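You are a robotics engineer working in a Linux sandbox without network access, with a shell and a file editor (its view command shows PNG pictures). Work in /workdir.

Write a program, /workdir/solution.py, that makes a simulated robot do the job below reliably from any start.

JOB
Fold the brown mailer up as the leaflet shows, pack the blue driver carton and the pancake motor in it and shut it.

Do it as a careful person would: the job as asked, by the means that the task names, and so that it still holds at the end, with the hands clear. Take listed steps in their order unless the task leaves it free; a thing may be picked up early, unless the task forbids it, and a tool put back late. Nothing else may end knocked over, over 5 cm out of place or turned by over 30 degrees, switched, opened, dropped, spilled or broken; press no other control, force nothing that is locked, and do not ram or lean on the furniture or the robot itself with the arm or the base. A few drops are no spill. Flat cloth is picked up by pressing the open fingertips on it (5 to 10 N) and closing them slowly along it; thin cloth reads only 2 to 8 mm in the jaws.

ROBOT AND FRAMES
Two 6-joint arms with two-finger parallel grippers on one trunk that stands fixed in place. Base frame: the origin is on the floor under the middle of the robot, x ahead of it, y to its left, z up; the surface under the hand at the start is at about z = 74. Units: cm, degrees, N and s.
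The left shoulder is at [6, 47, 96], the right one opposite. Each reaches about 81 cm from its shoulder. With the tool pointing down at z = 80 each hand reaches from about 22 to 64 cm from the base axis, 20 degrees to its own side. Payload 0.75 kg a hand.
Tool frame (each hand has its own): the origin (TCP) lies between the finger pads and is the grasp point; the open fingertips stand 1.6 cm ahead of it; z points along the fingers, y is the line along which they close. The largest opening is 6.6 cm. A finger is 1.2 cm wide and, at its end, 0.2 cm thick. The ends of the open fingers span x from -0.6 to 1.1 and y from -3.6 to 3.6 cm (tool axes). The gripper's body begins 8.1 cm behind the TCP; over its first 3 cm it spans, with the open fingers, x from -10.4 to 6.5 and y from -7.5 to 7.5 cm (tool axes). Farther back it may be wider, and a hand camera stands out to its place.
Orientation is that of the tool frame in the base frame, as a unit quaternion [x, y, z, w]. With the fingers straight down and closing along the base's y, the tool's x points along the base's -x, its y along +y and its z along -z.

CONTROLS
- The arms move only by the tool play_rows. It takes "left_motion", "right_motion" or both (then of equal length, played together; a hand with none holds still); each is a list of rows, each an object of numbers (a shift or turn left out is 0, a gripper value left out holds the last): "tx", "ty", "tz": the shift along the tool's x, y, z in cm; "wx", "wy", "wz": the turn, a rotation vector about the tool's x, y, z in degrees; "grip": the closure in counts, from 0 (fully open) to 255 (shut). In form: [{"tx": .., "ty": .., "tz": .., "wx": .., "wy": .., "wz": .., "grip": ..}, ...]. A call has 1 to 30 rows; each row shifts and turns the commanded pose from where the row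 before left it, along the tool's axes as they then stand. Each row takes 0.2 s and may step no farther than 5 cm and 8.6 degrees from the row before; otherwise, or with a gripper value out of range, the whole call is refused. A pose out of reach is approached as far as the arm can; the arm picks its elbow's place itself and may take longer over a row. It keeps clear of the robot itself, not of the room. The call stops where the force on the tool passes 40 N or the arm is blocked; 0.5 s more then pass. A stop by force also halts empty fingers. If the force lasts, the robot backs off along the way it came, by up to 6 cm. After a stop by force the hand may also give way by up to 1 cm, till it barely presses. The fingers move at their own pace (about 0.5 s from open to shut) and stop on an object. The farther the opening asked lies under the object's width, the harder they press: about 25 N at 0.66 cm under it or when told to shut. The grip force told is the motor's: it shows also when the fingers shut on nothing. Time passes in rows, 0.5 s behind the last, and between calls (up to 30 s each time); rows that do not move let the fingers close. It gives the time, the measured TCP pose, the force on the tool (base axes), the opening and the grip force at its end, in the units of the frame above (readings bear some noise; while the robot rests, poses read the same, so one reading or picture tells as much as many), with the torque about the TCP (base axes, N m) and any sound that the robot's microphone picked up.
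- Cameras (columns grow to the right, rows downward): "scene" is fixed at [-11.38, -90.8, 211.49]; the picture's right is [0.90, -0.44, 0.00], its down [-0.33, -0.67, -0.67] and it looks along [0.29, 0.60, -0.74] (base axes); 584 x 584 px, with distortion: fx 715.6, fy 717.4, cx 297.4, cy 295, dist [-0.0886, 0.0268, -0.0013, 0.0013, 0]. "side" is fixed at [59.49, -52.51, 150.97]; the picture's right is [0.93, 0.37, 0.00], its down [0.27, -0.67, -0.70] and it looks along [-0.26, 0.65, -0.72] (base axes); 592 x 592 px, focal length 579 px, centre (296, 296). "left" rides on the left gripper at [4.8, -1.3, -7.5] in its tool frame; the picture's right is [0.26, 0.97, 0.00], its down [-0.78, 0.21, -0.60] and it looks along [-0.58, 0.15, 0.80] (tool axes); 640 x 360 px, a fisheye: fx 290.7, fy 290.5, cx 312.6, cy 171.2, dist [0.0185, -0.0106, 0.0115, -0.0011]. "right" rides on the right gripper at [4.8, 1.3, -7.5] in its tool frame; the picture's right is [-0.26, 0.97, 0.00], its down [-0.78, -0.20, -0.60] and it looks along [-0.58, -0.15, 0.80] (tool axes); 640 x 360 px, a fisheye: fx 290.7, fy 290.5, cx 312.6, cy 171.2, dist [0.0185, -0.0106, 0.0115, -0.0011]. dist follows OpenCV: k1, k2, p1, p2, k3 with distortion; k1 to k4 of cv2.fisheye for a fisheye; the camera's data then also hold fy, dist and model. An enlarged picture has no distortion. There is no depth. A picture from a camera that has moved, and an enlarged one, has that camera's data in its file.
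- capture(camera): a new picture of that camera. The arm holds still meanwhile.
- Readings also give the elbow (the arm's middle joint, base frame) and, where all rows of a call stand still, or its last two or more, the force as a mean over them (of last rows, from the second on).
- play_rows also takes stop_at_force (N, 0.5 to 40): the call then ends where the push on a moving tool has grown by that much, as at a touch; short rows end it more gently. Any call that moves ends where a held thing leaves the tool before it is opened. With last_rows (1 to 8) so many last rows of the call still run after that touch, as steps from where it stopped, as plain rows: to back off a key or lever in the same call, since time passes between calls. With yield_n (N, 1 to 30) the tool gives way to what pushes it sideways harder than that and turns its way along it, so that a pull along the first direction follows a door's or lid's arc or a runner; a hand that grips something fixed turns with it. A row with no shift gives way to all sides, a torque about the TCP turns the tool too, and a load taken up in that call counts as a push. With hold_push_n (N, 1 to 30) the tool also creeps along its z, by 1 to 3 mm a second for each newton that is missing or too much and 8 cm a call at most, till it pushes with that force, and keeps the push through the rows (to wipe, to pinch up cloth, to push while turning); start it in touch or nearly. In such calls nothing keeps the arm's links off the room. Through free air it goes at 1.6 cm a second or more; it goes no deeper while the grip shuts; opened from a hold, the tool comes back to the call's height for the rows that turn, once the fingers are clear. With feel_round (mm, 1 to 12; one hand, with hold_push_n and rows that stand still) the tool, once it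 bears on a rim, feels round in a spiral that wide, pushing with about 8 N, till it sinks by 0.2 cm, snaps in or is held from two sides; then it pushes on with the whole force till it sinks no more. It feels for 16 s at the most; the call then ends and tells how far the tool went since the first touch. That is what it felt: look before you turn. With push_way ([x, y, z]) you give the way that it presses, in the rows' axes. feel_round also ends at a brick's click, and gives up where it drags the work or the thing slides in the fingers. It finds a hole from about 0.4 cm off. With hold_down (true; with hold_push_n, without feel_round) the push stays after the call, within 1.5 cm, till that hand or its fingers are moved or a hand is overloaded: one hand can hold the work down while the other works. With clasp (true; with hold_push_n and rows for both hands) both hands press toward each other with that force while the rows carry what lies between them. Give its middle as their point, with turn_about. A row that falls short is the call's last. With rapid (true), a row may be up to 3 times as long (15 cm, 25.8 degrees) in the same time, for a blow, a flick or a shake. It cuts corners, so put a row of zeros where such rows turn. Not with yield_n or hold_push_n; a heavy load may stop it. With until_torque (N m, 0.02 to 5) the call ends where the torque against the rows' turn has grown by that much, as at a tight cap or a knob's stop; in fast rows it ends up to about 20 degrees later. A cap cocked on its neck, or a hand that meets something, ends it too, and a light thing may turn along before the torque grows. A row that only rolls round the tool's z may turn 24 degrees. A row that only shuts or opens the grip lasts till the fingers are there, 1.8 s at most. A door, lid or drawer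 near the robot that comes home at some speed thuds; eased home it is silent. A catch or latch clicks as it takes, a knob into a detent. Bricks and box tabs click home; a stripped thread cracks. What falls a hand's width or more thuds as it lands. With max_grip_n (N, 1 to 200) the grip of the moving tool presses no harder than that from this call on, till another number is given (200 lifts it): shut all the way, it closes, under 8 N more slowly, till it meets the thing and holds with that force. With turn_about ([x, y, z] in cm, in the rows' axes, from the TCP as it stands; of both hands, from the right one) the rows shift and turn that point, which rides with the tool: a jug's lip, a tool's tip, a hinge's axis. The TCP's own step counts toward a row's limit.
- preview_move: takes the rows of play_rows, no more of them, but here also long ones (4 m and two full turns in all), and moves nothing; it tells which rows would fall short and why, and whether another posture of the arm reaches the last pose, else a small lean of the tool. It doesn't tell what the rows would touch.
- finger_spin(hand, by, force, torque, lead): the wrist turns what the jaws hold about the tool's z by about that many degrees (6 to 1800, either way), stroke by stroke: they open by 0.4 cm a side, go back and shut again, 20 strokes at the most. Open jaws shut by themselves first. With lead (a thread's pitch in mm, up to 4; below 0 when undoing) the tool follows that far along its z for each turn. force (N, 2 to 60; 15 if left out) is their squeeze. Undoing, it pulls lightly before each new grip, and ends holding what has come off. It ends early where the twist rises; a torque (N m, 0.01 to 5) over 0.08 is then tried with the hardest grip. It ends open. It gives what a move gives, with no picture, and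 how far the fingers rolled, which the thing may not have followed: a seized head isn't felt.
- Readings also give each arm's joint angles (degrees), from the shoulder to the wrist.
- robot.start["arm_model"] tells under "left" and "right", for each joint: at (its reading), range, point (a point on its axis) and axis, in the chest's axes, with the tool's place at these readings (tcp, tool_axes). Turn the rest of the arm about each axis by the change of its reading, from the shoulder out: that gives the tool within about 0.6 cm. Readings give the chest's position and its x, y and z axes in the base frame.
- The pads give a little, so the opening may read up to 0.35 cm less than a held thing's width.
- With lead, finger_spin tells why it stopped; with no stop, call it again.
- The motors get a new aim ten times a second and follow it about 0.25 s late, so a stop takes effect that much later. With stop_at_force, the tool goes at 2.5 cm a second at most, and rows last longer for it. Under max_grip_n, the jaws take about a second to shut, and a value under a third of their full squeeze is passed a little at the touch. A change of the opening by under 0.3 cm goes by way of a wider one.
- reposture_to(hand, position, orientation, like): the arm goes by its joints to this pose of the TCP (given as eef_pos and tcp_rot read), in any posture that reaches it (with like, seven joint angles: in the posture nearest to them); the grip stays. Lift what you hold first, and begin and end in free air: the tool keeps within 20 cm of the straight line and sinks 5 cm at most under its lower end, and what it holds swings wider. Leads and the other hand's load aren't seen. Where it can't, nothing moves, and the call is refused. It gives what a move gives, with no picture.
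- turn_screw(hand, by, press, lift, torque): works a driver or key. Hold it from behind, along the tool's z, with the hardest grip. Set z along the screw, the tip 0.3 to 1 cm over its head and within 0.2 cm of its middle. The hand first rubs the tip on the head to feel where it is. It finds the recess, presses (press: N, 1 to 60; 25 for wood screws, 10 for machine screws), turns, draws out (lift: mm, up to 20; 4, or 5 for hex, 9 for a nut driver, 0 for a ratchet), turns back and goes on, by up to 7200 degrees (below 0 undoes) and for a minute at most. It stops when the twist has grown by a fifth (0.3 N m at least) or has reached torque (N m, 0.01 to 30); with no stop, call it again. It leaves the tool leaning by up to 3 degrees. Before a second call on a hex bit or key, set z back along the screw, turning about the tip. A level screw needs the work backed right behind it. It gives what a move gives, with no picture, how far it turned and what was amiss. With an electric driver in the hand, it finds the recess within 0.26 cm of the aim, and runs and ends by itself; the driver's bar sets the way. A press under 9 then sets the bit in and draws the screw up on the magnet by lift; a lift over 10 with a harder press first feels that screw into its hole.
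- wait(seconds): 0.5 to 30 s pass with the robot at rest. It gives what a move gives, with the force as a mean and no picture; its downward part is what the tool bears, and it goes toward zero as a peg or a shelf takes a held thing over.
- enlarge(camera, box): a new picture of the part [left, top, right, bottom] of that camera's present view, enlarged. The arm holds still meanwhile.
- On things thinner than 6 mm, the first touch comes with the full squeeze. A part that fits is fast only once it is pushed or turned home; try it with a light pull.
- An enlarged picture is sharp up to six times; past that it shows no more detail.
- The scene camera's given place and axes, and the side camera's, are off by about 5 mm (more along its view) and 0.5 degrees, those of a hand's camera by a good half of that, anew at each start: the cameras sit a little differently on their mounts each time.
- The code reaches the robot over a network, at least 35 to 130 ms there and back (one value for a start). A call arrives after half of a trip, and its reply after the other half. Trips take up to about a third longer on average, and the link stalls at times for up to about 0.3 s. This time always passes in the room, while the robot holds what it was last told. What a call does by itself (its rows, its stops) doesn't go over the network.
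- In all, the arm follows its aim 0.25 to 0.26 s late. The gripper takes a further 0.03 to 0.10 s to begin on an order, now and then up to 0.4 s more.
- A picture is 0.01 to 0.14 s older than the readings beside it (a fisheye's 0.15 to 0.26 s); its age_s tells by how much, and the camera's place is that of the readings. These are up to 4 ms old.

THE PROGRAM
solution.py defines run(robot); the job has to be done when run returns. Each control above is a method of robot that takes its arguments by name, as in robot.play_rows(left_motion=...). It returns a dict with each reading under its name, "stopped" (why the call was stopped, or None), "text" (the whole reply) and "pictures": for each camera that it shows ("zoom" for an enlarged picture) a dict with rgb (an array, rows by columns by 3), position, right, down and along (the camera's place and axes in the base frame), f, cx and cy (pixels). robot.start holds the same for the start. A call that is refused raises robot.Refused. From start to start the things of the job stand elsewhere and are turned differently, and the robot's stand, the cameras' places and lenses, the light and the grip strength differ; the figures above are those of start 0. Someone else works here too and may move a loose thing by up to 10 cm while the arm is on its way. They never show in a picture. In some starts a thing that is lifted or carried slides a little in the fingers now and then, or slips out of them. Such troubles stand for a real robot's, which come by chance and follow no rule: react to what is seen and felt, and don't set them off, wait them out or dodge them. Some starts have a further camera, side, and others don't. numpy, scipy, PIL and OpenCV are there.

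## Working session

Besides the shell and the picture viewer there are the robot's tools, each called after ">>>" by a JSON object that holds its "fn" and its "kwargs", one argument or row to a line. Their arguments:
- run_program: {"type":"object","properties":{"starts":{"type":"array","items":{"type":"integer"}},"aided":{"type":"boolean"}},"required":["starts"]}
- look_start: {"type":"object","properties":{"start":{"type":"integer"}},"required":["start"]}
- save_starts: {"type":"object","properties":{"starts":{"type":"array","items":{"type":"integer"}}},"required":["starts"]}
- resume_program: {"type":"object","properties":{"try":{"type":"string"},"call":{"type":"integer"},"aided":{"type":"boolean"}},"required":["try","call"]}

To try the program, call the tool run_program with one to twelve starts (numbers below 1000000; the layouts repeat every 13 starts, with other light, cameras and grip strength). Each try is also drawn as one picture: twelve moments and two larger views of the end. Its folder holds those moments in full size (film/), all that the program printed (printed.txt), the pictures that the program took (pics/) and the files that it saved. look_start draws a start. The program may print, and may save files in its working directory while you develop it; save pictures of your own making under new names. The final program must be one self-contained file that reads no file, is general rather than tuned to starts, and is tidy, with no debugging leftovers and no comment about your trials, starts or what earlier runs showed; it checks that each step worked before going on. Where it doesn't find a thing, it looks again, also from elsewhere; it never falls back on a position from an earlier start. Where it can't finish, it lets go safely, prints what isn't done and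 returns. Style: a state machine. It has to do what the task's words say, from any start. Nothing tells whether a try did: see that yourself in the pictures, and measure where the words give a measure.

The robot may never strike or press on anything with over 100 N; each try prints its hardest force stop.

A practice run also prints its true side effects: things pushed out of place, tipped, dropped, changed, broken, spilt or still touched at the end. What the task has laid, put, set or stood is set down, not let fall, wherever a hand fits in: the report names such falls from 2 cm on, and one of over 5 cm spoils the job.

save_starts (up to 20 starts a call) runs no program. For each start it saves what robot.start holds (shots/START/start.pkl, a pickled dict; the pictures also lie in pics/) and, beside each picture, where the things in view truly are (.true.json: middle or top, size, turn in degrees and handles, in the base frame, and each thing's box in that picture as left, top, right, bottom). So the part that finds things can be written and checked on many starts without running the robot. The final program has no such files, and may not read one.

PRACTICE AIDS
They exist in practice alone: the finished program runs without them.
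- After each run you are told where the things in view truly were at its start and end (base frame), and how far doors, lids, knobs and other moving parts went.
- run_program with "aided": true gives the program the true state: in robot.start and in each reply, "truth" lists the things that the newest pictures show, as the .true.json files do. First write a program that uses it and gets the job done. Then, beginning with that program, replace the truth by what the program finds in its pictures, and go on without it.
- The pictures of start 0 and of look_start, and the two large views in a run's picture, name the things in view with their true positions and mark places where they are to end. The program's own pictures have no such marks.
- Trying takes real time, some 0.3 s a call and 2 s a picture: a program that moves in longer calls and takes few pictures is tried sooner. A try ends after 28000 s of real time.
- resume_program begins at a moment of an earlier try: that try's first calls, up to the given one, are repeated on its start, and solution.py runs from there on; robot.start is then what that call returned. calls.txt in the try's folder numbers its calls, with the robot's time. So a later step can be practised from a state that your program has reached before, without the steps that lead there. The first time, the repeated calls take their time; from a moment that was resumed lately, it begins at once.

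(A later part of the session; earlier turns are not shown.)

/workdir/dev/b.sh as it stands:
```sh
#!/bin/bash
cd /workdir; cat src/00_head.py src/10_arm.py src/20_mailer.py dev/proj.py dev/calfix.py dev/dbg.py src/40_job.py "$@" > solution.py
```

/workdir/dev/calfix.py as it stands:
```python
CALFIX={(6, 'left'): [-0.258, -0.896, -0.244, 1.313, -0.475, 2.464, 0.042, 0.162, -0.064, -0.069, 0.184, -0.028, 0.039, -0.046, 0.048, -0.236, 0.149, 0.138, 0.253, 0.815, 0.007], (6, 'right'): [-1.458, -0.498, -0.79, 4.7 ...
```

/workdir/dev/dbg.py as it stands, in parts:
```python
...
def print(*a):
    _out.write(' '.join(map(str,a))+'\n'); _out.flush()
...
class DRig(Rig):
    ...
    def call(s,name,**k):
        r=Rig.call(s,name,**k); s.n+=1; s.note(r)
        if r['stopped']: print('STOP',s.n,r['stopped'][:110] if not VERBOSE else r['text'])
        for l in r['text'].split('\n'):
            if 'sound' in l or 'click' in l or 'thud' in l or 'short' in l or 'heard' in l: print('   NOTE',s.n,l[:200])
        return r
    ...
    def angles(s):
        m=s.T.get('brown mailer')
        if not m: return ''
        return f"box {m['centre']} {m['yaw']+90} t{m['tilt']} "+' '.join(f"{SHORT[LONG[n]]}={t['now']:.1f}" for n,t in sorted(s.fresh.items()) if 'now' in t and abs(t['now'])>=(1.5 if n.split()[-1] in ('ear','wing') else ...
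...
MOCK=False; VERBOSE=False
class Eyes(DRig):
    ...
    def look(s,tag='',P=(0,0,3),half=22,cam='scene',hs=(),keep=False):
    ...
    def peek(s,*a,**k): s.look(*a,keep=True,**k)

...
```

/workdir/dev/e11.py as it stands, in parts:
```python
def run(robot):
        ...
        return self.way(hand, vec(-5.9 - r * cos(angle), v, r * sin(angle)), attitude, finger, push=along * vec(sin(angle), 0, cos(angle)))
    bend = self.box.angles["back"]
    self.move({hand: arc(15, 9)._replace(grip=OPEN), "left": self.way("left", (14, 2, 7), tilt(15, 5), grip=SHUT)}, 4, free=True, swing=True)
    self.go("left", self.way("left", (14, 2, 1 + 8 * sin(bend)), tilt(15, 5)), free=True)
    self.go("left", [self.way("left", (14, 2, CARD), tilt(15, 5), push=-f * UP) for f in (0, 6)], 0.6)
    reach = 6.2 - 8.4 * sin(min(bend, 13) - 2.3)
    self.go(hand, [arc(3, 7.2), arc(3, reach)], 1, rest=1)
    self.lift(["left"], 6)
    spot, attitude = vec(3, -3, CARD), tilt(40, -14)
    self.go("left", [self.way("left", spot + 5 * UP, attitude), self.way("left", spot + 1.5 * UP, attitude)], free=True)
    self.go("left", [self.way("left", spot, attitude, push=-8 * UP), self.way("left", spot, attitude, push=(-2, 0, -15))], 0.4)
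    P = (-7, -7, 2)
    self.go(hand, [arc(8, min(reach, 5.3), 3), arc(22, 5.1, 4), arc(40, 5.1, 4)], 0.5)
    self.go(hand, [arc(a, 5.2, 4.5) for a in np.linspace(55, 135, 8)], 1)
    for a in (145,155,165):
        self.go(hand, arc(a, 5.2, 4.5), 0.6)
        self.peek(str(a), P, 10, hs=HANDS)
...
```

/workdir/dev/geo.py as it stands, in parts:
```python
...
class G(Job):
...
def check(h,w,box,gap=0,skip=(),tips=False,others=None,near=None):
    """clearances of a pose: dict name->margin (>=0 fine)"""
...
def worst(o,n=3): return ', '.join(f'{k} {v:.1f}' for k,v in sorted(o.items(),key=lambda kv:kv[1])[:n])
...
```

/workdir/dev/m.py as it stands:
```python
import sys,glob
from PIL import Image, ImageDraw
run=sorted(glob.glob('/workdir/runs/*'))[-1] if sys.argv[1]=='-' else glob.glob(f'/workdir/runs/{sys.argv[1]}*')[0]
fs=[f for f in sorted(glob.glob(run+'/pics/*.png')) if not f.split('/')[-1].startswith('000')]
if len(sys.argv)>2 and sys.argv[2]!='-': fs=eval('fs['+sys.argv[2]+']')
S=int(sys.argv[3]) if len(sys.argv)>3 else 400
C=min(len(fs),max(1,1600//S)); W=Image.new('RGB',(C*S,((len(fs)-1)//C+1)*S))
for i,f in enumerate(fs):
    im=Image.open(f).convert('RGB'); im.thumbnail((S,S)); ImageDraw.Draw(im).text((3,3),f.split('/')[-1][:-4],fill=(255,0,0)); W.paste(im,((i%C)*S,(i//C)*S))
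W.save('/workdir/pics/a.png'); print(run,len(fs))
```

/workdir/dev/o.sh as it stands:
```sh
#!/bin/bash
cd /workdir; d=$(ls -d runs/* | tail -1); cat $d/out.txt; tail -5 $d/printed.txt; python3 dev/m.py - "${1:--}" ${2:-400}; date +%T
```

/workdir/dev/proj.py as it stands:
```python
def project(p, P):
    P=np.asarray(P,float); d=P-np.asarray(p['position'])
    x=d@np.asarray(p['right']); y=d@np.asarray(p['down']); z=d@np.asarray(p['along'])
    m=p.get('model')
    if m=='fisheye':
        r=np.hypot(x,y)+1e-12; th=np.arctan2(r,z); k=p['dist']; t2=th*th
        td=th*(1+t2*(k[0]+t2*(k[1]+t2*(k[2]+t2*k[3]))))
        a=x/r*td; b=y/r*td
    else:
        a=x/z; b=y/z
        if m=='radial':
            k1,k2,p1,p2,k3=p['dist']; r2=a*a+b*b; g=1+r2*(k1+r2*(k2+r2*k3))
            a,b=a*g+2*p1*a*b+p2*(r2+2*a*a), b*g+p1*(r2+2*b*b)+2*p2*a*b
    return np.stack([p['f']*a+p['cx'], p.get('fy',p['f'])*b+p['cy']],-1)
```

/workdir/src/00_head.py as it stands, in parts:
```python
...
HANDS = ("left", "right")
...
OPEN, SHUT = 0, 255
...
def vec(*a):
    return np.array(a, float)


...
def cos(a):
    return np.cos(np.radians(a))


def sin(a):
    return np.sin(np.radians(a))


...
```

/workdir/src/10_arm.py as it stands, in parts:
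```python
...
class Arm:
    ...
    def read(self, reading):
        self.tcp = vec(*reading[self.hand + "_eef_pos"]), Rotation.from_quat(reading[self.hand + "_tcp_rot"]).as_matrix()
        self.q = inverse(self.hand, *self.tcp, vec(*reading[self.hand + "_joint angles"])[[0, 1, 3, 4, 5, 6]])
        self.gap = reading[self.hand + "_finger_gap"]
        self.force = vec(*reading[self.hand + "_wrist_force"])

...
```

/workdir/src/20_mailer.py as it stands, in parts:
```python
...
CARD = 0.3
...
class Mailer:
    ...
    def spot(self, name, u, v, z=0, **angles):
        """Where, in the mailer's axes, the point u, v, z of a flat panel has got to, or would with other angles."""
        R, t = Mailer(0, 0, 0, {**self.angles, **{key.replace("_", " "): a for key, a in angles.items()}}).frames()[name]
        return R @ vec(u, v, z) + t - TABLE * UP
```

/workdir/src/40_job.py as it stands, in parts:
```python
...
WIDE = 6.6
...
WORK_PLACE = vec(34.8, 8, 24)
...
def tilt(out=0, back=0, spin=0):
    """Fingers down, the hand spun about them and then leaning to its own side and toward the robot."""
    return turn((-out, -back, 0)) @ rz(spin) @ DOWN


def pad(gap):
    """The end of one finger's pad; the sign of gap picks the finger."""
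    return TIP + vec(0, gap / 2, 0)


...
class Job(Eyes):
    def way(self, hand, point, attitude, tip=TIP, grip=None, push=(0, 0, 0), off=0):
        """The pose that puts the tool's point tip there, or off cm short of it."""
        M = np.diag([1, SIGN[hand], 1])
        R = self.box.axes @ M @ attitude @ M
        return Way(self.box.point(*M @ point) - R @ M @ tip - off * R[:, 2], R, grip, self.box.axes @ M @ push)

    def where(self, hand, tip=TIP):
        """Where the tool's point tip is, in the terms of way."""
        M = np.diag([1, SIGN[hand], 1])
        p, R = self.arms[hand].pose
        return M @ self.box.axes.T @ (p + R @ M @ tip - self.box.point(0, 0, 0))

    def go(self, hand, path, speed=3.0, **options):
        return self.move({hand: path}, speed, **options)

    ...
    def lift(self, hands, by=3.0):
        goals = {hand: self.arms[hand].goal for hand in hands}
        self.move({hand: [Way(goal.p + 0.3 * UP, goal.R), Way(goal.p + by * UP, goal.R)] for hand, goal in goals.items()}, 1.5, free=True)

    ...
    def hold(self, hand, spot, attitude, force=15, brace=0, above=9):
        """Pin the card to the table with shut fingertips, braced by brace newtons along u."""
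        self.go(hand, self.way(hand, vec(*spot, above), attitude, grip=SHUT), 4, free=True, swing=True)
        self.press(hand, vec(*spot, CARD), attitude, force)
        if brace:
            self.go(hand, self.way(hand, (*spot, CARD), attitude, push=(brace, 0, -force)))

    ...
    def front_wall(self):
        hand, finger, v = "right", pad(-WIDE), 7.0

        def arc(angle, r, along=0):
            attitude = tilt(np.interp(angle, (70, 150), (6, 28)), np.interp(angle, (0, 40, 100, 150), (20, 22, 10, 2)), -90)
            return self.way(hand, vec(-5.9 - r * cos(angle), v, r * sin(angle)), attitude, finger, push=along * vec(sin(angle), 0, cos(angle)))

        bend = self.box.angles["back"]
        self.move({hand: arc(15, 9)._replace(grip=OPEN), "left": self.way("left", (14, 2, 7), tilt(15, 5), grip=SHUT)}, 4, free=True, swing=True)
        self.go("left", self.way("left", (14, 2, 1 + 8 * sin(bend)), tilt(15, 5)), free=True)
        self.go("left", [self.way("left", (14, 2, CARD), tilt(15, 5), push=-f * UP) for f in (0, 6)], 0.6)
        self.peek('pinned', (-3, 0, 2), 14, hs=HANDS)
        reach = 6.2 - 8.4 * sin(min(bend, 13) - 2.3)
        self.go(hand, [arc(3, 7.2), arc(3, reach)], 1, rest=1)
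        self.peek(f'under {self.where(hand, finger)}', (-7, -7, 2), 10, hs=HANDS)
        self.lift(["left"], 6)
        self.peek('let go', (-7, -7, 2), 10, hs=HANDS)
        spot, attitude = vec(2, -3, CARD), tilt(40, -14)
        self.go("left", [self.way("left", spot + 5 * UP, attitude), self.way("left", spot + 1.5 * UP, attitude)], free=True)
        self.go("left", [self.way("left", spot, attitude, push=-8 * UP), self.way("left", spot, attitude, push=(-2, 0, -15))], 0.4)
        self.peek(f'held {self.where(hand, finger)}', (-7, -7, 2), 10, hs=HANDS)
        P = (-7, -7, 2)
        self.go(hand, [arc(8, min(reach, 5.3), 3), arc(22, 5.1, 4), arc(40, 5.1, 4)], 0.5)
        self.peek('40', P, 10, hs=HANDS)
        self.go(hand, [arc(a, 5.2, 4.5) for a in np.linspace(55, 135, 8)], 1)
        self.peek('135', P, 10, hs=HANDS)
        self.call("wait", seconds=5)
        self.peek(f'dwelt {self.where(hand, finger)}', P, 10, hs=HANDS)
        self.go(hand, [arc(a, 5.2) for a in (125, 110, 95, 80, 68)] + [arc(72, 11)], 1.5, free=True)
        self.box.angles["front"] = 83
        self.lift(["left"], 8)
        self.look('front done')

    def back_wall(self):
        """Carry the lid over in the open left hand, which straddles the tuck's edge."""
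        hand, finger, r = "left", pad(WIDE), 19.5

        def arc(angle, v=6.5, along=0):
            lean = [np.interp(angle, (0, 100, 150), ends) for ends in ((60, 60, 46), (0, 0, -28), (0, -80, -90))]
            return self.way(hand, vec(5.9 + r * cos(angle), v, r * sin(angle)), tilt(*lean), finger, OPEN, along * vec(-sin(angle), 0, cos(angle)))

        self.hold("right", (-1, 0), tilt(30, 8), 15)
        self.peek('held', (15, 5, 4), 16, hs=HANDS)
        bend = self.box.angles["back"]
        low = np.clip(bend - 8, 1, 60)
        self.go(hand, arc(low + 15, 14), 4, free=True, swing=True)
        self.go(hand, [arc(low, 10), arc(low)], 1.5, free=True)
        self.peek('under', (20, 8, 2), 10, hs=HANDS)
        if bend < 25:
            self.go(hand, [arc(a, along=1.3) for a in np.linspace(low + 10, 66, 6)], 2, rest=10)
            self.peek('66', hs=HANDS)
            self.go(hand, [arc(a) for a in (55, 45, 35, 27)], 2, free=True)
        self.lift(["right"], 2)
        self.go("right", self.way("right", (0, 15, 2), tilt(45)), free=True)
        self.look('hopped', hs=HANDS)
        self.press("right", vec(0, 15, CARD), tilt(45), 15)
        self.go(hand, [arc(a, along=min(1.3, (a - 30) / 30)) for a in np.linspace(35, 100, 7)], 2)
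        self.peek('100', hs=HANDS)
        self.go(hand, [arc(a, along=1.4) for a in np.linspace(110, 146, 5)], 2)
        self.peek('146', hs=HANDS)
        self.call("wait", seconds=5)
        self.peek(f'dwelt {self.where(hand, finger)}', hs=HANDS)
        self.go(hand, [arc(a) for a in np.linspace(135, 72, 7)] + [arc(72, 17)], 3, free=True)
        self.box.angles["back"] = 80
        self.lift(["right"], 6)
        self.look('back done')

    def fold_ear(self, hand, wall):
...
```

```bash
cd /workdir && cat > dev/s3.py <<'E'
exec(open('/workdir/dev/geo.py').read())
import itertools
for a in (62,75,100,152):
    g=G(WORK_PLACE,back=a,front=88,lid=4)
    wr=g.way('right',(0,15,.3),tilt(45)); _,_,PR=check('right',wr,g.box)
    res=[]
    for v,out,back,spin in itertools.product((2,),(10,20,35,50),(-20,-40,-50,-58),(-90,-30,0)):
        p=g.box.spot('lid',13.5,v,-.3)
        w=g.way('left',p,tilt(out,back,spin))
        o,q,P=check('left',w,g.box,others=PR)
        res.append((float(round(min(o.values()),2)),out,back,spin,worst(o),q.round(),P[:,0].max().round()))
    print(a)
    for r in sorted(res,key=lambda r:-r[0])[:6]: print(*r)
E
python3 dev/s3.py
```

```text
62
-0.22 35 -58 0 lid -0.2, tuck -0.1, left wing 0.5 [19. 56. 74. 63. 87. 17.] 59.0
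-0.33 20 -58 0 tuck -0.3, lid -0.3, lim 0.5 [22. 60. 61. 53. 95. 32.] 61.0
-0.37 10 -58 0 tuck -0.4, lim 0.1, lid 0.1 [ 24.  64.  49.  48. 103.  43.] 63.0
-0.4 10 -20 -90 lid -0.4, tuck -0.4, left wing -0.2 [ 33.  40.  79.  24.  66. -44.] 53.0
-0.4 10 -20 -30 lid -0.4, tuck -0.4, left wing 0.2 [32. 40. 78. 24. 66. 16.] 57.0
-0.4 10 -20 0 lid -0.4, tuck -0.4, left wing -0.3 [32. 40. 79. 24. 66. 45.] 57.0
75
1.17 35 -58 0 lim 1.2, lid 1.2, table 1.2 [20. 53. 78. 64. 86. 16.] 58.0
1.16 35 -58 -30 lid 1.2, lim 1.2, left wing 1.4 [ 21.  53.  78.  64.  86. -14.] 59.0
1.02 50 -58 -30 left wing 1.0, lid 1.1, lim 1.2 [ 19.  53.  86.  76.  84. -30.] 58.0
0.84 20 -58 0 lim 0.8, lid 1.4, tuck 2.0 [23. 57. 66. 53. 93. 32.] 60.0
0.83 20 -58 -30 lim 0.8, lid 1.2, tuck 1.6 [23. 57. 65. 53. 93.  2.] 60.0
0.81 20 -58 -90 tuck 0.8, lid 0.8, lim 0.9 [ 23.  56.  65.  54.  93. -58.] 60.0
100
2.05 35 -50 -30 lim 2.0, lid 2.1, back 2.7 [ 24.  45.  90.  64.  74. -18.] 55.0
1.96 10 -40 0 lid 2.0, lim 2.0, tuck 3.2 [31. 45. 76. 39. 79. 41.] 55.0
1.87 10 -40 -90 lid 1.9, lim 2.0, tuck 2.2 [ 31.  45.  75.  39.  80. -49.] 54.0
1.81 20 -50 -90 lim 1.8, lid 2.2, tuck 3.7 [ 27.  47.  79.  51.  81. -60.] 55.0
1.78 10 -40 -30 lid 1.8, lim 2.0, tuck 2.9 [31. 45. 75. 39. 80. 11.] 56.0
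1.78 20 -50 0 lim 1.8, lid 2.3, left wing 3.7 [27. 47. 79. 51. 81. 29.] 55.0
152
2.98 10 -20 0 lim 3.0, q5 3.4, lid 3.6 [43. 35. 95. 29. 52. 49.] 47.0
2.97 10 -20 -90 lim 3.0, q5 3.4, lid 3.6 [ 44.  35.  94.  29.  52. -40.] 44.0
2.96 10 -20 -30 lim 3.0, q5 3.4, lid 3.6 [43. 35. 94. 29. 52. 19.] 48.0
2.39 20 -40 -90 lim 2.4, back 2.7, lid 3.0 [ 35.  41.  94.  52.  62. -64.] 48.0
2.38 20 -20 -90 q5 2.4, lid 3.1, lim 3.3 [ 42.  32. 103.  41.  42. -55.] 43.0
2.38 20 -20 -30 q5 2.4, lid 2.9, lim 3.3 [ 42.  32. 103.  42.  42.   5.] 47.0
```

```bash
cd /workdir && python3 - <<'E'
s=open('src/40_job.py').read()
s=s.replace('''        spot, attitude = vec(2, -3, CARD), tilt(40, -14)''','''        spot, attitude = vec(3, -3, CARD), tilt(40, -14)''')
a=s.index("        self.go(hand, [arc(a, 5.2, 4.5) for a in np.linspace(55, 135, 8)], 1)"); b=s.index('        self.box.angles["front"] = 83')
s=s[:a]+'''        self.go(hand, [arc(a, 5.2, np.interp(a, (130, 150), (4.5, 10))) for a in np.linspace(55, 153, 10)], 1, rest=5)
        self.peek(f'bent {self.where(hand, finger)}', P, 10, hs=HANDS)
        self.go(hand, [arc(a, 5.2) for a in (140, 125, 110, 95, 80, 72)] + [arc(76, 11)], 1.2, free=True)
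'''+s[b:]
s=s.replace('''        self.peek('146', hs=HANDS)
        self.call("wait", seconds=5)
        self.peek(f'dwelt {self.where(hand, finger)}', hs=HANDS)
''','''        self.peek('146', hs=HANDS)
''')
s=s.replace('''        self.box.angles["back"] = 80
        self.lift(["right"], 6)
        self.look('back done')
''','''        self.box.angles["back"] = 78
        self.look('back up')

    def overbend_back(self):
        """Press the back wall far over from behind, so that it springs back no farther than upright."""
        hand, r = "left", 7.6

        def arc(angle, force=0, v=2):
            lean = [np.interp(angle, (75, 100, 150), ends) for ends in ((35, 30, 10), (-58, -48, -20))]
            point = self.box.spot("back", 5.9 + r, v, -CARD / 2, back=angle)
            slope = np.interp(angle, (80, 135), (35, 85))
            return self.way(hand, point, tilt(*lean, -30), grip=SHUT, push=-force * vec(cos(slope), 0, sin(slope)))

        start = self.box.angles["back"] - 14
        self.go(hand, arc(start - 15, v=18), 4, free=True, swing=True)
        self.go(hand, [arc(start - 15), arc(start)], 3, free=True)
        self.peek('behind', (5, 0, 6), 14, hs=HANDS)
        self.go(hand, [arc(a, f) for a, f in ((85, 1), (100, 3), (115, 4), (130, 6))], 0.6)
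        self.peek('130', (5, 0, 6), 14, hs=HANDS)
        self.go(hand, [arc(a, f) for a, f in ((140, 8), (151, 10))], 0.4, rest=4)
        self.peek(f'151 {self.where(hand)}', (5, 0, 6), 14, hs=HANDS)
        self.go(hand, [arc(a, f) for a, f in ((140, 3), (125, 1), (110, 0), (95, 0), (75, 0))], 0.8)
        self.go(hand, [arc(60), arc(55, v=20)], 3, free=True)
        self.lift(["right"], 6)
        self.look('back done')
''')
open('src/40_job.py','w').write(s)
E
cat > dev/r.py <<'E'

def run(robot):
    j=Job(robot); j.look('start',(0,0,3),20)
    if MOCK: j.box.angles['back']=7
    j.moving={'front','left front ear','right front ear'}
    j.front_wall()
    j.moving={'back','lid','tuck','left wing'}
    j.back_wall()
    j.moving=set()
    j.overbend_back()
E
dev/b.sh dev/r.py; python3 dev/mock.py | grep -v '^\[' | tail -32
```

```text
1 front_wall:584 [36 32 92  5 41 57] [ 69  31 104 -22  28 -27] r rail-stand 0.0
4 front_wall:589 [ 66  37  97 -19  28 -33] r rail-stand 0.1
6 front_wall:594 [ 39  38 105  83  29 -10] l -jointstep -16.5
12 back_wall:615/hold:539 [56 45 68 29 48 16] hands 0.6
13 hold:540/press:504 [56 53 69 34 40  9] hands 0.2
14 hold:540/press:505 [56 54 69 34 39  8] hands 1.0
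15 back_wall:619 [  1  33 112  92  52 -62] hands 0.6
16 back_wall:620 [  9  46  98  97  47 -49] l fingers-table 0.7
28 overbend_back:652 [36 36 94 43 59  3] l fingers-lid 0.0; l eye-lid 0.0; l eye-left wing 0.0; l rail-lid 0.0; l rail-tuck 0.0; l fingers-left wing 0.5; l eye-tuck 0.6; l rail-left wing 0.0; l wrist-lid 0.0; l wrist-tuck 0.0; l wrist-left wing 0.0; l fore-tuck 0.2; l d405-lid 0.0; l d405-tuck 0.0
29 overbend_back:654 [43 35 94 29 52 19] l fingers-lid 0.0; l rail-lid 0.0; l rail-left wing 0.0; l d405-lid 0.0; l d405-tuck 0.0; l wrist-lid 0.0; l wrist-tuck 0.0; l wrist-left wing 0.4; l fore-tuck 0.6
30 overbend_back:656 [ 21  53  78  64  86 -14] l rail-lid 0.0; l rail-left wing 0.0; l d405-lid 0.0; l d405-tuck 0.0; l wrist-lid 0.0; l wrist-tuck 0.0; l fingers-lid 0.0; l wrist-left wing 0.0; l fore-tuck 0.2; l rail-tuck 0.0; l fingers-left wing 0.7; l eye-lid 0.0; l eye-left wing 0.0; l eye-tuck 0.5
time 92 calls 32
```

```bash
cd /workdir && python3 - <<'E'
s=open('src/40_job.py').read()
s=s.replace('''        self.hold("right", (-1, 0), tilt(30, 8), 15)
        self.peek('held', (15, 5, 4), 16, hs=HANDS)
        bend = self.box.angles["back"]
        low = np.clip(bend - 8, 1, 60)
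        self.go(hand, arc(low + 15, 14), 4, free=True, swing=True)
''','''        bend = self.box.angles["back"]
        low = np.clip(bend - 8, 1, 60)
        self.go(hand, arc(low + 15, 14), 4, free=True, swing=True)
        self.hold("right", (-1, 0), tilt(30, 8), 15)
''')
open('src/40_job.py','w').write(s)
E
dev/b.sh dev/r.py; python3 dev/mock.py | grep -v '^\[' | cut -c1-150 | tail -12
```

```text
1 front_wall:584 [36 32 92  5 41 57] [ 69  31 104 -22  28 -27] r rail-stand 0.0
4 front_wall:589 [ 66  37  97 -19  28 -33] r rail-stand 0.1
6 front_wall:594 [ 39  38 105  83  29 -10] l -jointstep -16.5
16 back_wall:619 [  9  46  98  97  47 -49] l fingers-table 0.7
28 overbend_back:651 [36 36 94 43 59  3] l fingers-lid 0.0; l eye-lid 0.0; l eye-left wing 0.0; l rail-lid 0.0; l rail-tuck 0.0; l fingers-left wing 0
29 overbend_back:653 [43 35 94 29 52 19] l fingers-lid 0.0; l rail-lid 0.0; l rail-left wing 0.0; l d405-lid 0.0; l d405-tuck 0.0; l wrist-lid 0.0; l 
30 overbend_back:655 [ 21  53  78  64  86 -14] l rail-lid 0.0; l rail-left wing 0.0; l d405-lid 0.0; l d405-tuck 0.0; l wrist-lid 0.0; l wrist-tuck 0.
time 92 calls 32
```

>>> {"fn": "resume_program", "kwargs": {
  "try": "047_start7",
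  "call": 46,
  "aided": true
}}

```text
start 7: the program ran to its end; ended at 172 s after 50 calls; force stops 0; side effects: none; picture: runs/073_start7/film.png
truly, at the start (base frame, cm): brown mailer middle [30.1, 9.2, 74.1], turned -80.0 degrees; blue driver carton middle [46.9, 43.0, 74.9], turned -20.0 degrees; brown mailer inside top [30.5, 9.3, 74.3], turned -80.0 degrees; pancake motor middle [35.3, -25.2, 74.9], turned -84.0 degrees; brown mailer left lid wing middle [45.8, 23.3, 74.1], turned to 0.0 degrees (shut 90.0, open 0.0); brown mailer right outer wall middle [32.4, -3.6, 74.1], turned to -0.0 degrees (shut 90.0, open 0.0); brown mailer right front ear middle [23.5, -4.3, 74.1], turned to -0.0 degrees (shut 90.0, open 0.0); brown mailer right wall top middle [33.0, -7.0, 74.1], turned to 0.0 degrees (shut 90.0, open 0.0); brown mailer left back ear middle [36.7, 22.7, 74.1], turned to 0.0 degrees (shut 90.0, open 0.0); brown mailer right inner wall middle [33.7, -10.4, 74.1], turned to 0.0 degrees (shut 90.0, open 0.0); brown mailer front wall middle [21.2, 7.6, 74.1], turned to 0.0 degrees (shut 90.0, open 0.0); brown mailer right back ear middle [41.0, -1.1, 74.1], turned to 0.0 degrees (shut 90.0, open 0.0); brown mailer left inner wall middle [26.5, 28.8, 74.1], turned to 0.0 degrees (shut 90.0, open 0.0); brown mailer left wall top middle [27.2, 25.4, 74.1], turned to 0.0 degrees (shut 90.0, open 0.0); brown mailer back wall middle [39.0, 10.8, 74.1], turned to -0.0 degrees (shut 90.0, open 0.0); brown mailer left outer wall middle [27.8, 22.0, 74.1], turned to -0.0 degrees (shut 90.0, open 0.0)
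truly, at the end (base frame, cm): brown mailer middle [35.4, 8.1, 74.2], turned -66.0 degrees; blue driver carton middle [53.0, 29.5, 74.9], turned -20.0 degrees; brown mailer inside top [35.8, 8.3, 74.3], turned -66.0 degrees; pancake motor middle [35.3, -25.2, 74.9], turned -84.0 degrees; brown mailer right wall top middle [42.2, -6.9, 74.2], turned to 0.9 degrees (shut 90.0, open 0.0); brown mailer right outer wall middle [40.8, -3.7, 74.2], turned to -0.0 degrees (shut 90.0, open 0.0); brown mailer right inner wall middle [43.6, -10.0, 74.2], turned to -0.0 degrees (shut 90.0, open 0.0); brown mailer right back ear middle [46.6, -0.1, 77.1], turned to -6.8 degrees (shut 90.0, open 0.0); brown mailer right front ear middle [33.5, -5.8, 76.9], turned to -22.4 degrees (shut 90.0, open 0.0); brown mailer right lid wing middle [47.0, 1.3, 86.1], turned to 0.0 degrees (shut 90.0, open 0.0); brown mailer left back ear middle [36.6, 22.0, 77.1], turned to -6.9 degrees (shut 90.0, open 0.0); brown mailer left lid wing middle [37.9, 21.4, 86.1], turned to 0.6 degrees (shut 90.0, open 0.0); brown mailer left inner wall middle [27.2, 26.3, 74.2], turned to -0.0 degrees (shut 90.0, open 0.0); brown mailer left wall top middle [28.6, 23.2, 74.2], turned to 0.5 degrees (shut 90.0, open 0.0); brown mailer left outer wall middle [30.1, 20.0, 74.2], turned to 0.0 degrees (shut 90.0, open 0.0); brown mailer back wall middle [41.3, 10.8, 77.3], turned to 79.5 degrees (shut 90.0, open 0.0)
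truly, parts that move: brown mailer left lid wing turns from 90 (shut) to 0 (open) degrees: 0 at the start, 0 to 7.9 on the way, 0.6 at the end; brown mailer right outer wall turns from 90 (shut) to 0 (open) degrees: -0 at the start, -0.1 to 0.7 on the way, -0 at the end; brown mailer right front ear turns from 90 (shut) to 0 (open) degrees: -0 at the start, -46.7 to -0 on the way, -22.4 at the end; brown mailer right wall top turns from 90 (shut) to 0 (open) degrees: 0 at the start, 0 to 0.9 on the way, 0.9 at the end; brown mailer left back ear turns from 90 (shut) to 0 (open) degrees: 0 at the start, -18.8 to 0.1 on the way, -6.9 at the end; brown mailer right inner wall turns from 90 (shut) to 0 (open) degrees: 0 at the start, 0 to 0 on the way, -0 at the end; brown mailer front wall turns from 90 (shut) to 0 (open) degrees: 0 at the start, 0 to 152.2 on the way, 78.6 at the end; brown mailer right back ear turns from 90 (shut) to 0 (open) degrees: 0 at the start, -18.9 to 0 on the way, -6.8 at the end
```

```bash
cd /workdir && dev/o.sh -8: 400 | cut -c1-260
```

```text
[1 80s] start | box [35.1, 8.4, 74.2] 24.0 t0 B=6.8 lid=-0.7
[5 87s] pinned | l e=[-0.25  0.29  0.01] F=[-6  6 16] | r e=[0.26 0.37 0.97] F=[ 4  8 -4] | box [35.2, 8.4, 74.9] 24.0 t7 B=6.9
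[7 89s] under [-11.49   6.91   0.38] | l e=[-0.24  0.29  0.01] F=[-6  5 15] | r e=[-0.08  0.06  0.09] F=[-5 -8  2] | box [35.2, 8.4, 74.9] 24.0 t7 B=6.9
[9 91s] let go | l e=[0.13 0.06 0.26] F=[ 0 -1 -6] | r e=[-0.02  0.08  0.09] F=[-3 -7  2] | box [35.2, 8.4, 74.9] 24.0 t7 B=6.9
[12 95s] held [-11.52   7.     0.21] | l e=[-0.13 -0.17  0.19] F=[-5  7 24] | r e=[-0.07 -0.02 -0.1 ] F=[-2 -6  1] | box [35.3, 8.2, 74.2] 24.0 t0 B=6.9 F=10.1 Ro=0.7
[14 98s] 40 | l e=[-0.07 -0.19  0.22] F=[-3  5 21] | r e=[-0.27 -0.12 -0.06] F=[-1 -1 -9] | box [35.4, 8.2, 74.3] 24.0 t1 B=6.9 F=38.2 Ro=0.7
[16 104s] bent [-1.25  7.04  2.76] | l e=[-0.03 -0.2   0.17] F=[-3  6 22] | r e=[ 0.07 -0.09  0.36] F=[-9 -9 15] | box [35.4, 8.2, 74.1] 24.0 t0 B=6.9 F=152.2 Lfe=-46.7 Rfe=-46.7
[19 111s] front done | box [35.5, 8.2, 74.9] 24.0 t7 B=7.1 F=79.9 Lfe=-22.4 Rfe=-22.4
[23 121s] pressed [-0.92 -0.12  0.32] | r e=[0.02 0.13 0.02] F=[ 2  1 20] 
[25 124s] under | l e=[0.05 0.11 0.04] F=[-7  1  5] | r e=[0.02 0.13 0.02] F=[ 2  2 19] | box [35.4, 8.2, 74.1] 24.0 t0 B=6.9 F=79.9 Lfe=-22.4 Rfe=-22.4
[27 129s] 66 | l e=[-0.09 -0.05 -0.14] F=[ 9 -2 -5] | r e=[0.02 0.13 0.03] F=[ 1  1 19] | box [35.4, 8.2, 74.1] 24.0 t0 B=60.3 F=79.9 Lfe=-22.4 lid=10.3 Rfe=-22.4
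[31 135s] hopped | l e=[-0.02 -0.11 -0.03] F=[-5  1  3] | r e=[0.12 0.16 0.23] F=[-4 -2  2] | box [35.4, 8.1, 74.1] 24.0 t0 B=28.3 F=79.9 lid=1.1 Rfe=-22.4
[33 139s] pressed [ 0.09 14.99  0.28] | r e=[ 0.08  0.04 -0.02] F=[-7 -5 21] 
[35 142s] 100 | l e=[-0.    0.12 -0.18] F=[ 7 -4 -4] | r e=[ 0.08  0.04 -0.02] F=[-6 -4 21] | box [35.4, 8.2, 74.2] 24.0 t0 B=95.9 F=79.9 lid=8.2 Rfe=-22.4 Rt=0.8
[37 145s] 146 | l e=[ 0.11  0.17 -0.16] F=[-1  4  3] | r e=[ 0.09  0.05 -0.02] F=[-6 -4 21] | box [35.4, 8.2, 74.2] 24.0 t0 B=137.3 F=79.9 Lfe=-22.4 lid=16.4 Rbe=-2.9 Rfe=-22.4 Rt=0.8 tuck=0.6
[39 150s] back up | box [35.4, 8.2, 74.1] 24.0 t0 B=66.1 F=79.9 lid=3.2 Rfe=-22.4 Rt=0.8 tuck=0.6
[42 156s] behind | l e=[ 0.13 -0.04  0.14] F=[12 -4 -8] | r e=[ 0.09  0.06 -0.02] F=[-4 -4 21] | box [35.4, 8.2, 74.1] 24.0 t0 B=66.1 lid=3.2 Rfe=-22.4 Rt=0.8 tuck=0.6
[44 161s] 130 | l e=[-0.1   0.33 -0.44] F=[ 8 -4 -3] | r e=[ 0.11  0.06 -0.02] F=[-3 -3 20] | box [35.4, 8.2, 74.1] 24.0 t0 B=133.4 F=79.9 lid=3.2 Rfe=-22.4 Rt=0.8
[46 164s] 151 [-0.    2.39  4.16] | l e=[0.45 0.62 0.2 ] F=[-4 11 20] | r e=[ 0.12  0.05 -0.03] F=[ 0  0 20] | box [35.4, 8.2, 74.1] 24.0 t0 B=145.9 F=78.6 Lbe=-18.8 lid=13.8 Rbe=-18.9 Rfe=-22.4 Rt=0.8
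[50 172s] back done | box [35.4, 8.1, 74.2] 24.0 t0 B=79.5 Lbe=-6.9 Rbe=-6.8 Rfe=-22.4 Rt=0.9
/workdir/runs/073_start7 8
00:12:33
```

View /workdir/pics/a.png

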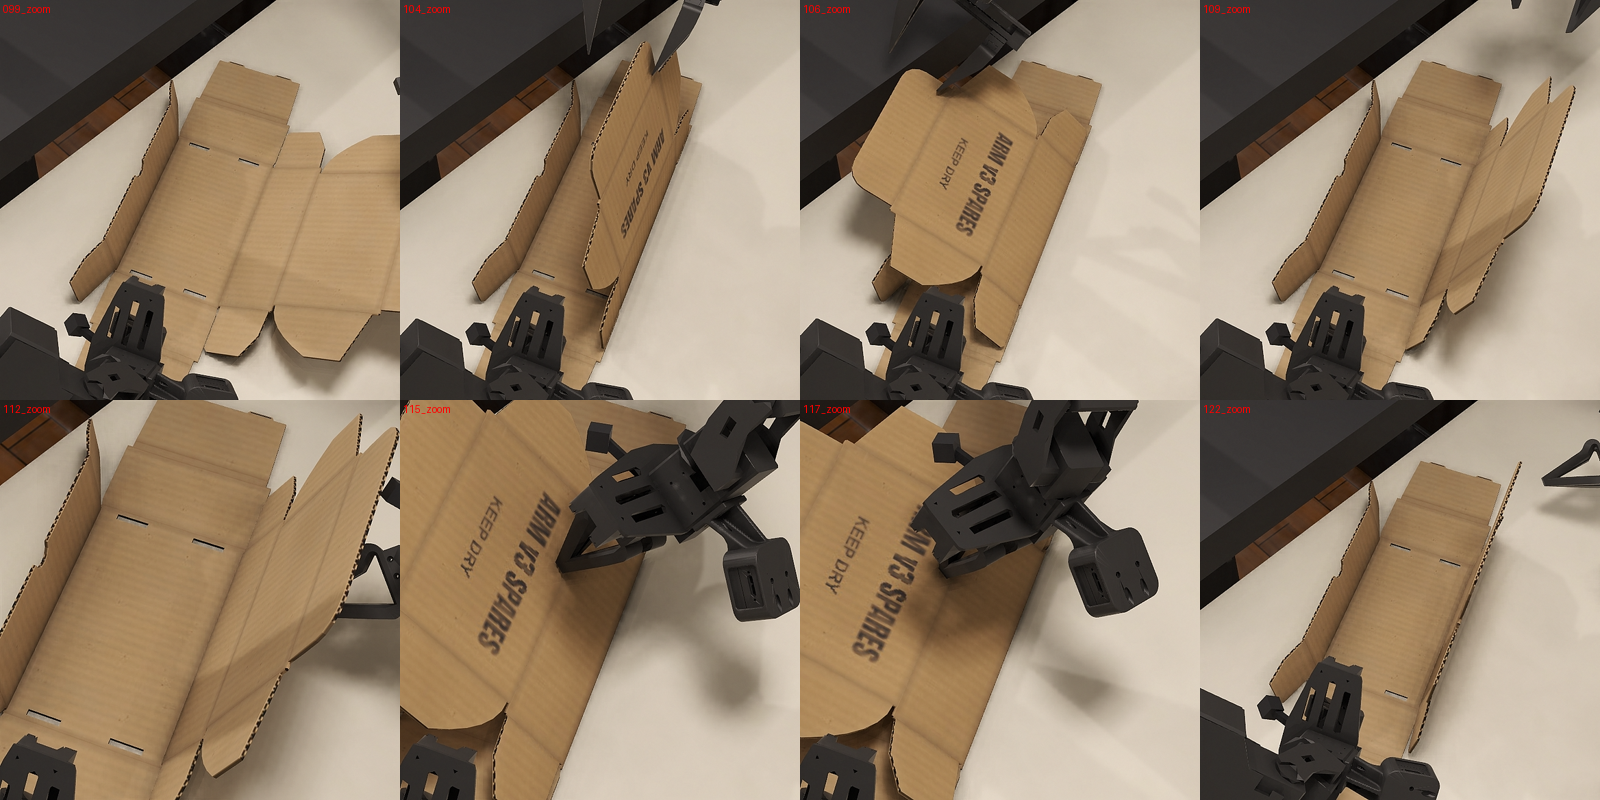

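```bash
cd /workdir && cat > dev/r.py <<'E'

def run(robot):
    j=Job(robot); j.look('start',(0,0,3),20); self=j
    hand, finger, r = "left", pad(WIDE), 19.5
    def arc(angle, v=6.5, along=0):
        lean = [np.interp(angle, (0, 100, 150), ends) for ends in ((60, 60, 46), (0, 0, -28), (0, -80, -90))]
        return self.way(hand, vec(5.9 + r * cos(angle), v, r * sin(angle)), tilt(*lean), finger, OPEN, along * vec(-sin(angle), 0, cos(angle)))
    j.arms[hand].push=arc(146,along=1.4).push
    for t in (8,20,30):
        j.call('wait',seconds=t); j.peek(f'dwelt {t}')
        self.go(hand, [arc(a) for a in np.linspace(135, 65, 7)], 3, free=True)
        j.peek('rest'); j.call('wait',seconds=5); j.peek('rest+5')
        self.go(hand, [arc(a,along=1.2) for a in np.linspace(85, 144, 7)], 3)
    self.go(hand, [arc(a) for a in np.linspace(135, 65, 7)], 3, free=True)
    j.peek('rest'); j.call('wait',seconds=30); j.peek('rest+30')
E
dev/b.sh dev/r.py
```

```text
(no output)
```

>>> {"fn": "resume_program", "kwargs": {
  "try": "073_start7",
  "call": 83,
  "aided": true
}}

```text
start 7: the program ran to its end; ended at 279 s after 26 calls; force stops 0; side effects: spares box flap is still touched; spares box right side is still touched; picture: runs/074_start7/film.png
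truly, at the start (base frame, cm): brown mailer middle [30.1, 9.2, 74.1], turned -80.0 degrees; blue driver carton middle [46.9, 43.0, 74.9], turned -20.0 degrees; brown mailer inside top [30.5, 9.3, 74.3], turned -80.0 degrees; pancake motor middle [35.3, -25.2, 74.9], turned -84.0 degrees; brown mailer left lid wing middle [45.8, 23.3, 74.1], turned to 0.0 degrees (shut 90.0, open 0.0); brown mailer right outer wall middle [32.4, -3.6, 74.1], turned to -0.0 degrees (shut 90.0, open 0.0); brown mailer right front ear middle [23.5, -4.3, 74.1], turned to -0.0 degrees (shut 90.0, open 0.0); brown mailer right wall top middle [33.0, -7.0, 74.1], turned to 0.0 degrees (shut 90.0, open 0.0); brown mailer left back ear middle [36.7, 22.7, 74.1], turned to 0.0 degrees (shut 90.0, open 0.0); brown mailer right inner wall middle [33.7, -10.4, 74.1], turned to 0.0 degrees (shut 90.0, open 0.0); brown mailer front wall middle [21.2, 7.6, 74.1], turned to 0.0 degrees (shut 90.0, open 0.0); brown mailer right back ear middle [41.0, -1.1, 74.1], turned to 0.0 degrees (shut 90.0, open 0.0); brown mailer left inner wall middle [26.5, 28.8, 74.1], turned to 0.0 degrees (shut 90.0, open 0.0); brown mailer left wall top middle [27.2, 25.4, 74.1], turned to 0.0 degrees (shut 90.0, open 0.0); brown mailer back wall middle [39.0, 10.8, 74.1], turned to -0.0 degrees (shut 90.0, open 0.0); brown mailer left outer wall middle [27.8, 22.0, 74.1], turned to -0.0 degrees (shut 90.0, open 0.0)
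truly, at the end (base frame, cm): brown mailer middle [35.4, 8.2, 74.1], turned -66.0 degrees; blue driver carton middle [46.9, 43.0, 74.9], turned -20.0 degrees; brown mailer inside top [35.8, 8.3, 74.3], turned -66.0 degrees; pancake motor middle [35.3, -25.2, 74.9], turned -84.0 degrees; brown mailer right wall top middle [42.2, -6.9, 74.1], turned to 0.9 degrees (shut 90.0, open 0.0); brown mailer right outer wall middle [40.8, -3.7, 74.1], turned to -0.1 degrees (shut 90.0, open 0.0); brown mailer right inner wall middle [43.6, -10.0, 74.2], turned to -0.0 degrees (shut 90.0, open 0.0); brown mailer tuck flap middle [44.1, 12.1, 94.4], turned to 0.6 degrees (shut 90.0, open 0.0); brown mailer right back ear middle [46.5, -0.1, 77.1], turned to -1.2 degrees (shut 90.0, open 0.0); brown mailer right front ear middle [33.5, -5.7, 76.9], turned to -24.3 degrees (shut 90.0, open 0.0); brown mailer left lid wing middle [38.4, 21.6, 86.0], turned to 1.0 degrees (shut 90.0, open 0.0); brown mailer lid middle [42.9, 11.6, 86.0], turned to 4.6 degrees (shut 90.0, open 0.0); brown mailer right lid wing middle [47.5, 1.5, 86.0], turned to 0.0 degrees (shut 90.0, open 0.0); brown mailer back wall middle [41.5, 10.9, 77.2], turned to 76.6 degrees (shut 90.0, open 0.0); brown mailer front wall middle [29.5, 5.5, 77.2], turned to 79.9 degrees (shut 90.0, open 0.0); brown mailer left back ear middle [36.5, 22.0, 77.1], turned to -1.2 degrees (shut 90.0, open 0.0)
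truly, parts that move: brown mailer left lid wing turns from 90 (shut) to 0 (open) degrees: 0 at the start, 0 to 1.2 on the way, 1 at the end; brown mailer right outer wall turns from 90 (shut) to 0 (open) degrees: -0 at the start, -0.1 to 0.9 on the way, -0.1 at the end; brown mailer right front ear turns from 90 (shut) to 0 (open) degrees: -0 at the start, -50.7 to -0 on the way, -24.3 at the end; brown mailer right wall top turns from 90 (shut) to 0 (open) degrees: 0 at the start, 0 to 0.9 on the way, 0.9 at the end; brown mailer left back ear turns from 90 (shut) to 0 (open) degrees: 0 at the start, -1.3 to 0.1 on the way, -1.2 at the end; brown mailer right inner wall turns from 90 (shut) to 0 (open) degrees: 0 at the start, 0 to 0 on the way, -0 at the end; brown mailer front wall turns from 90 (shut) to 0 (open) degrees: 0 at the start, 0 to 153.2 on the way, 79.9 at the end; brown mailer right back ear turns from 90 (shut) to 0 (open) degrees: 0 at the start, -4.8 to 0 on the way, -1.2 at the end
```

```bash
cd /workdir && dev/o.sh -2: 400 | cut -c1-260
```

```text
[1 145s] start | box [35.4, 8.2, 74.1] 24.0 t0 B=137.5 F=80.0 Lfe=-24.5 lid=16.1 Rbe=-3.5 Rfe=-24.5 Rt=0.9 tuck=0.6
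[3 154s] dwelt 8 | box [35.4, 8.2, 74.1] 24.0 t0 B=137.8 F=80.0 Lfe=-24.5 lid=15.6 Rbe=-4.8 Rfe=-24.5 Rt=0.9 tuck=0.6
[5 158s] rest | box [35.4, 8.2, 74.1] 24.0 t0 B=78.0 F=80.0 lid=4.8 Rfe=-24.5 Rt=0.9 tuck=0.6
[7 163s] rest+5 | box [35.4, 8.2, 74.1] 24.0 t0 B=77.8 F=80.0 lid=4.7 Rfe=-24.4 Rt=0.9 tuck=0.6
[10 188s] dwelt 20 | box [35.4, 8.2, 74.1] 24.0 t0 B=136.2 F=80.0 Lfe=-24.4 lid=13.6 Rbe=-2.6 Rfe=-24.4 Rt=0.9 tuck=0.6
[12 192s] rest | box [35.4, 8.2, 74.1] 24.0 t0 B=76.8 F=80.0 lid=4.6 Rfe=-24.4 Rt=0.9 tuck=0.6
[14 197s] rest+5 | box [35.4, 8.2, 74.1] 24.0 t0 B=76.7 F=80.0 lid=4.6 Rfe=-24.4 Rt=0.9 tuck=0.6
[17 232s] dwelt 30 | box [35.4, 8.2, 74.1] 24.0 t0 B=136.4 F=80.0 Lfe=-24.4 lid=13.8 Rbe=-2.8 Rfe=-24.4 Rt=0.9 tuck=0.7
[19 235s] rest | box [35.4, 8.2, 74.1] 24.0 t0 B=77.1 F=80.0 lid=4.7 Rfe=-24.4 Rt=0.9 tuck=0.7
[21 241s] rest+5 | box [35.4, 8.2, 74.1] 24.0 t0 B=76.9 F=80.0 lid=4.7 Rfe=-24.4 Rt=0.9 tuck=0.6
[24 248s] rest | box [35.4, 8.2, 74.1] 24.0 t0 B=76.9 F=80.0 lid=4.6 Rfe=-24.4 Rt=0.9 tuck=0.6
[26 279s] rest+30 | box [35.4, 8.2, 74.1] 24.0 t0 B=76.6 F=79.9 lid=4.6 Rfe=-24.3 Rt=0.9 tuck=0.6
/workdir/runs/074_start7 2
00:21:04
```

```bash
cd /workdir && cat > dev/s3.py <<'E'
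exec(open('/workdir/dev/geo.py').read())
import itertools
for a in (74,90,110,152):
    g=G(WORK_PLACE,back=a,front=88,lid=4.5)
    wr=g.way('right',(0,15,.3),tilt(45)); _,_,PR=check('right',wr,g.box)
    res=[]
    for v,out,back,spin in itertools.product((2,),(10,25,40),(-20,-35,-45,-52,-58),(-90,-60,-30,0)):
        p=g.box.spot('back',11.3,v,-.4)
        w=g.way('left',p,tilt(out,back,spin))
        o,q,P=check('left',w,g.box,others=PR); o['table']-=.5
        res.append((float(round(min(o.values()),2)),out,back,spin,worst(o),q.round(),P[:,0].max().round()))
    print(a)
    for r in sorted(res,key=lambda r:-r[0])[:5]: print(*r)
E
python3 dev/s3.py
```

```text
74
0.8 25 -52 0 lid 0.8, table 0.8, lim 1.2 [23. 53. 75. 55. 82. 24.] 58.0
0.75 25 -58 -60 lim 0.7, lid 0.9, table 1.3 [ 23.  58.  70.  57.  88. -35.] 59.0
0.73 25 -58 -30 lim 0.7, lid 1.2, table 1.5 [22. 58. 70. 57. 88. -5.] 59.0
0.66 25 -58 -90 lid 0.7, lim 0.8, left wing 0.8 [ 23.  57.  70.  57.  88. -65.] 59.0
0.63 10 -52 0 lim 0.6, lid 0.9, tuck 1.6 [26. 59. 60. 44. 93. 39.] 60.0
90
1.4 25 -52 -90 lim 1.4, lid 1.7, left wing 2.3 [ 25.  51.  78.  56.  81. -67.] 56.0
1.39 25 -45 -30 lid 1.4, lim 1.8, left wing 2.0 [26. 47. 83. 53. 74. -7.] 57.0
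1.36 25 -52 -60 lim 1.4, lid 1.6, back 2.7 [ 25.  51.  78.  55.  81. -37.] 57.0
1.35 25 -45 0 lid 1.4, lim 1.8, back 2.4 [25. 47. 83. 53. 74. 22.] 56.0
1.35 25 -52 -30 lim 1.3, lid 2.0, back 2.5 [24. 52. 78. 55. 81. -7.] 57.0
110
2.18 25 -35 -30 lid 2.2, back 2.3, lim 2.5 [30. 40. 93. 51. 61. -8.] 53.0
2.09 10 -35 -90 lim 2.1, lid 2.2, back 3.4 [ 33.  44.  79.  37.  73. -49.] 53.0
2.08 10 -35 0 lim 2.1, lid 2.3, back 3.3 [33. 44. 80. 36. 72. 40.] 54.0
2.06 10 -35 -60 lid 2.1, lim 2.1, back 3.3 [ 33.  44.  79.  36.  73. -19.] 54.0
2.06 10 -35 -30 lim 2.1, lid 2.3, back 3.2 [33. 44. 79. 36. 73. 10.] 55.0
152
2.75 10 -20 -90 lim 2.7, q5 3.5, lid 3.7 [ 42.  38.  92.  28.  53. -42.] 46.0
2.75 10 -20 0 lim 2.8, q5 3.5, lid 3.6 [41. 37. 92. 28. 53. 47.] 49.0
2.73 10 -20 -60 lim 2.7, q5 3.5, back 3.8 [ 41.  38.  92.  28.  53. -12.] 49.0
2.73 10 -20 -30 lim 2.7, q5 3.5, back 3.6 [41. 38. 92. 28. 53. 17.] 49.0
2.5 25 -35 -90 lim 2.5, back 2.8, lid 3.3 [ 33.  40.  98.  56.  56. -71.] 48.0
```

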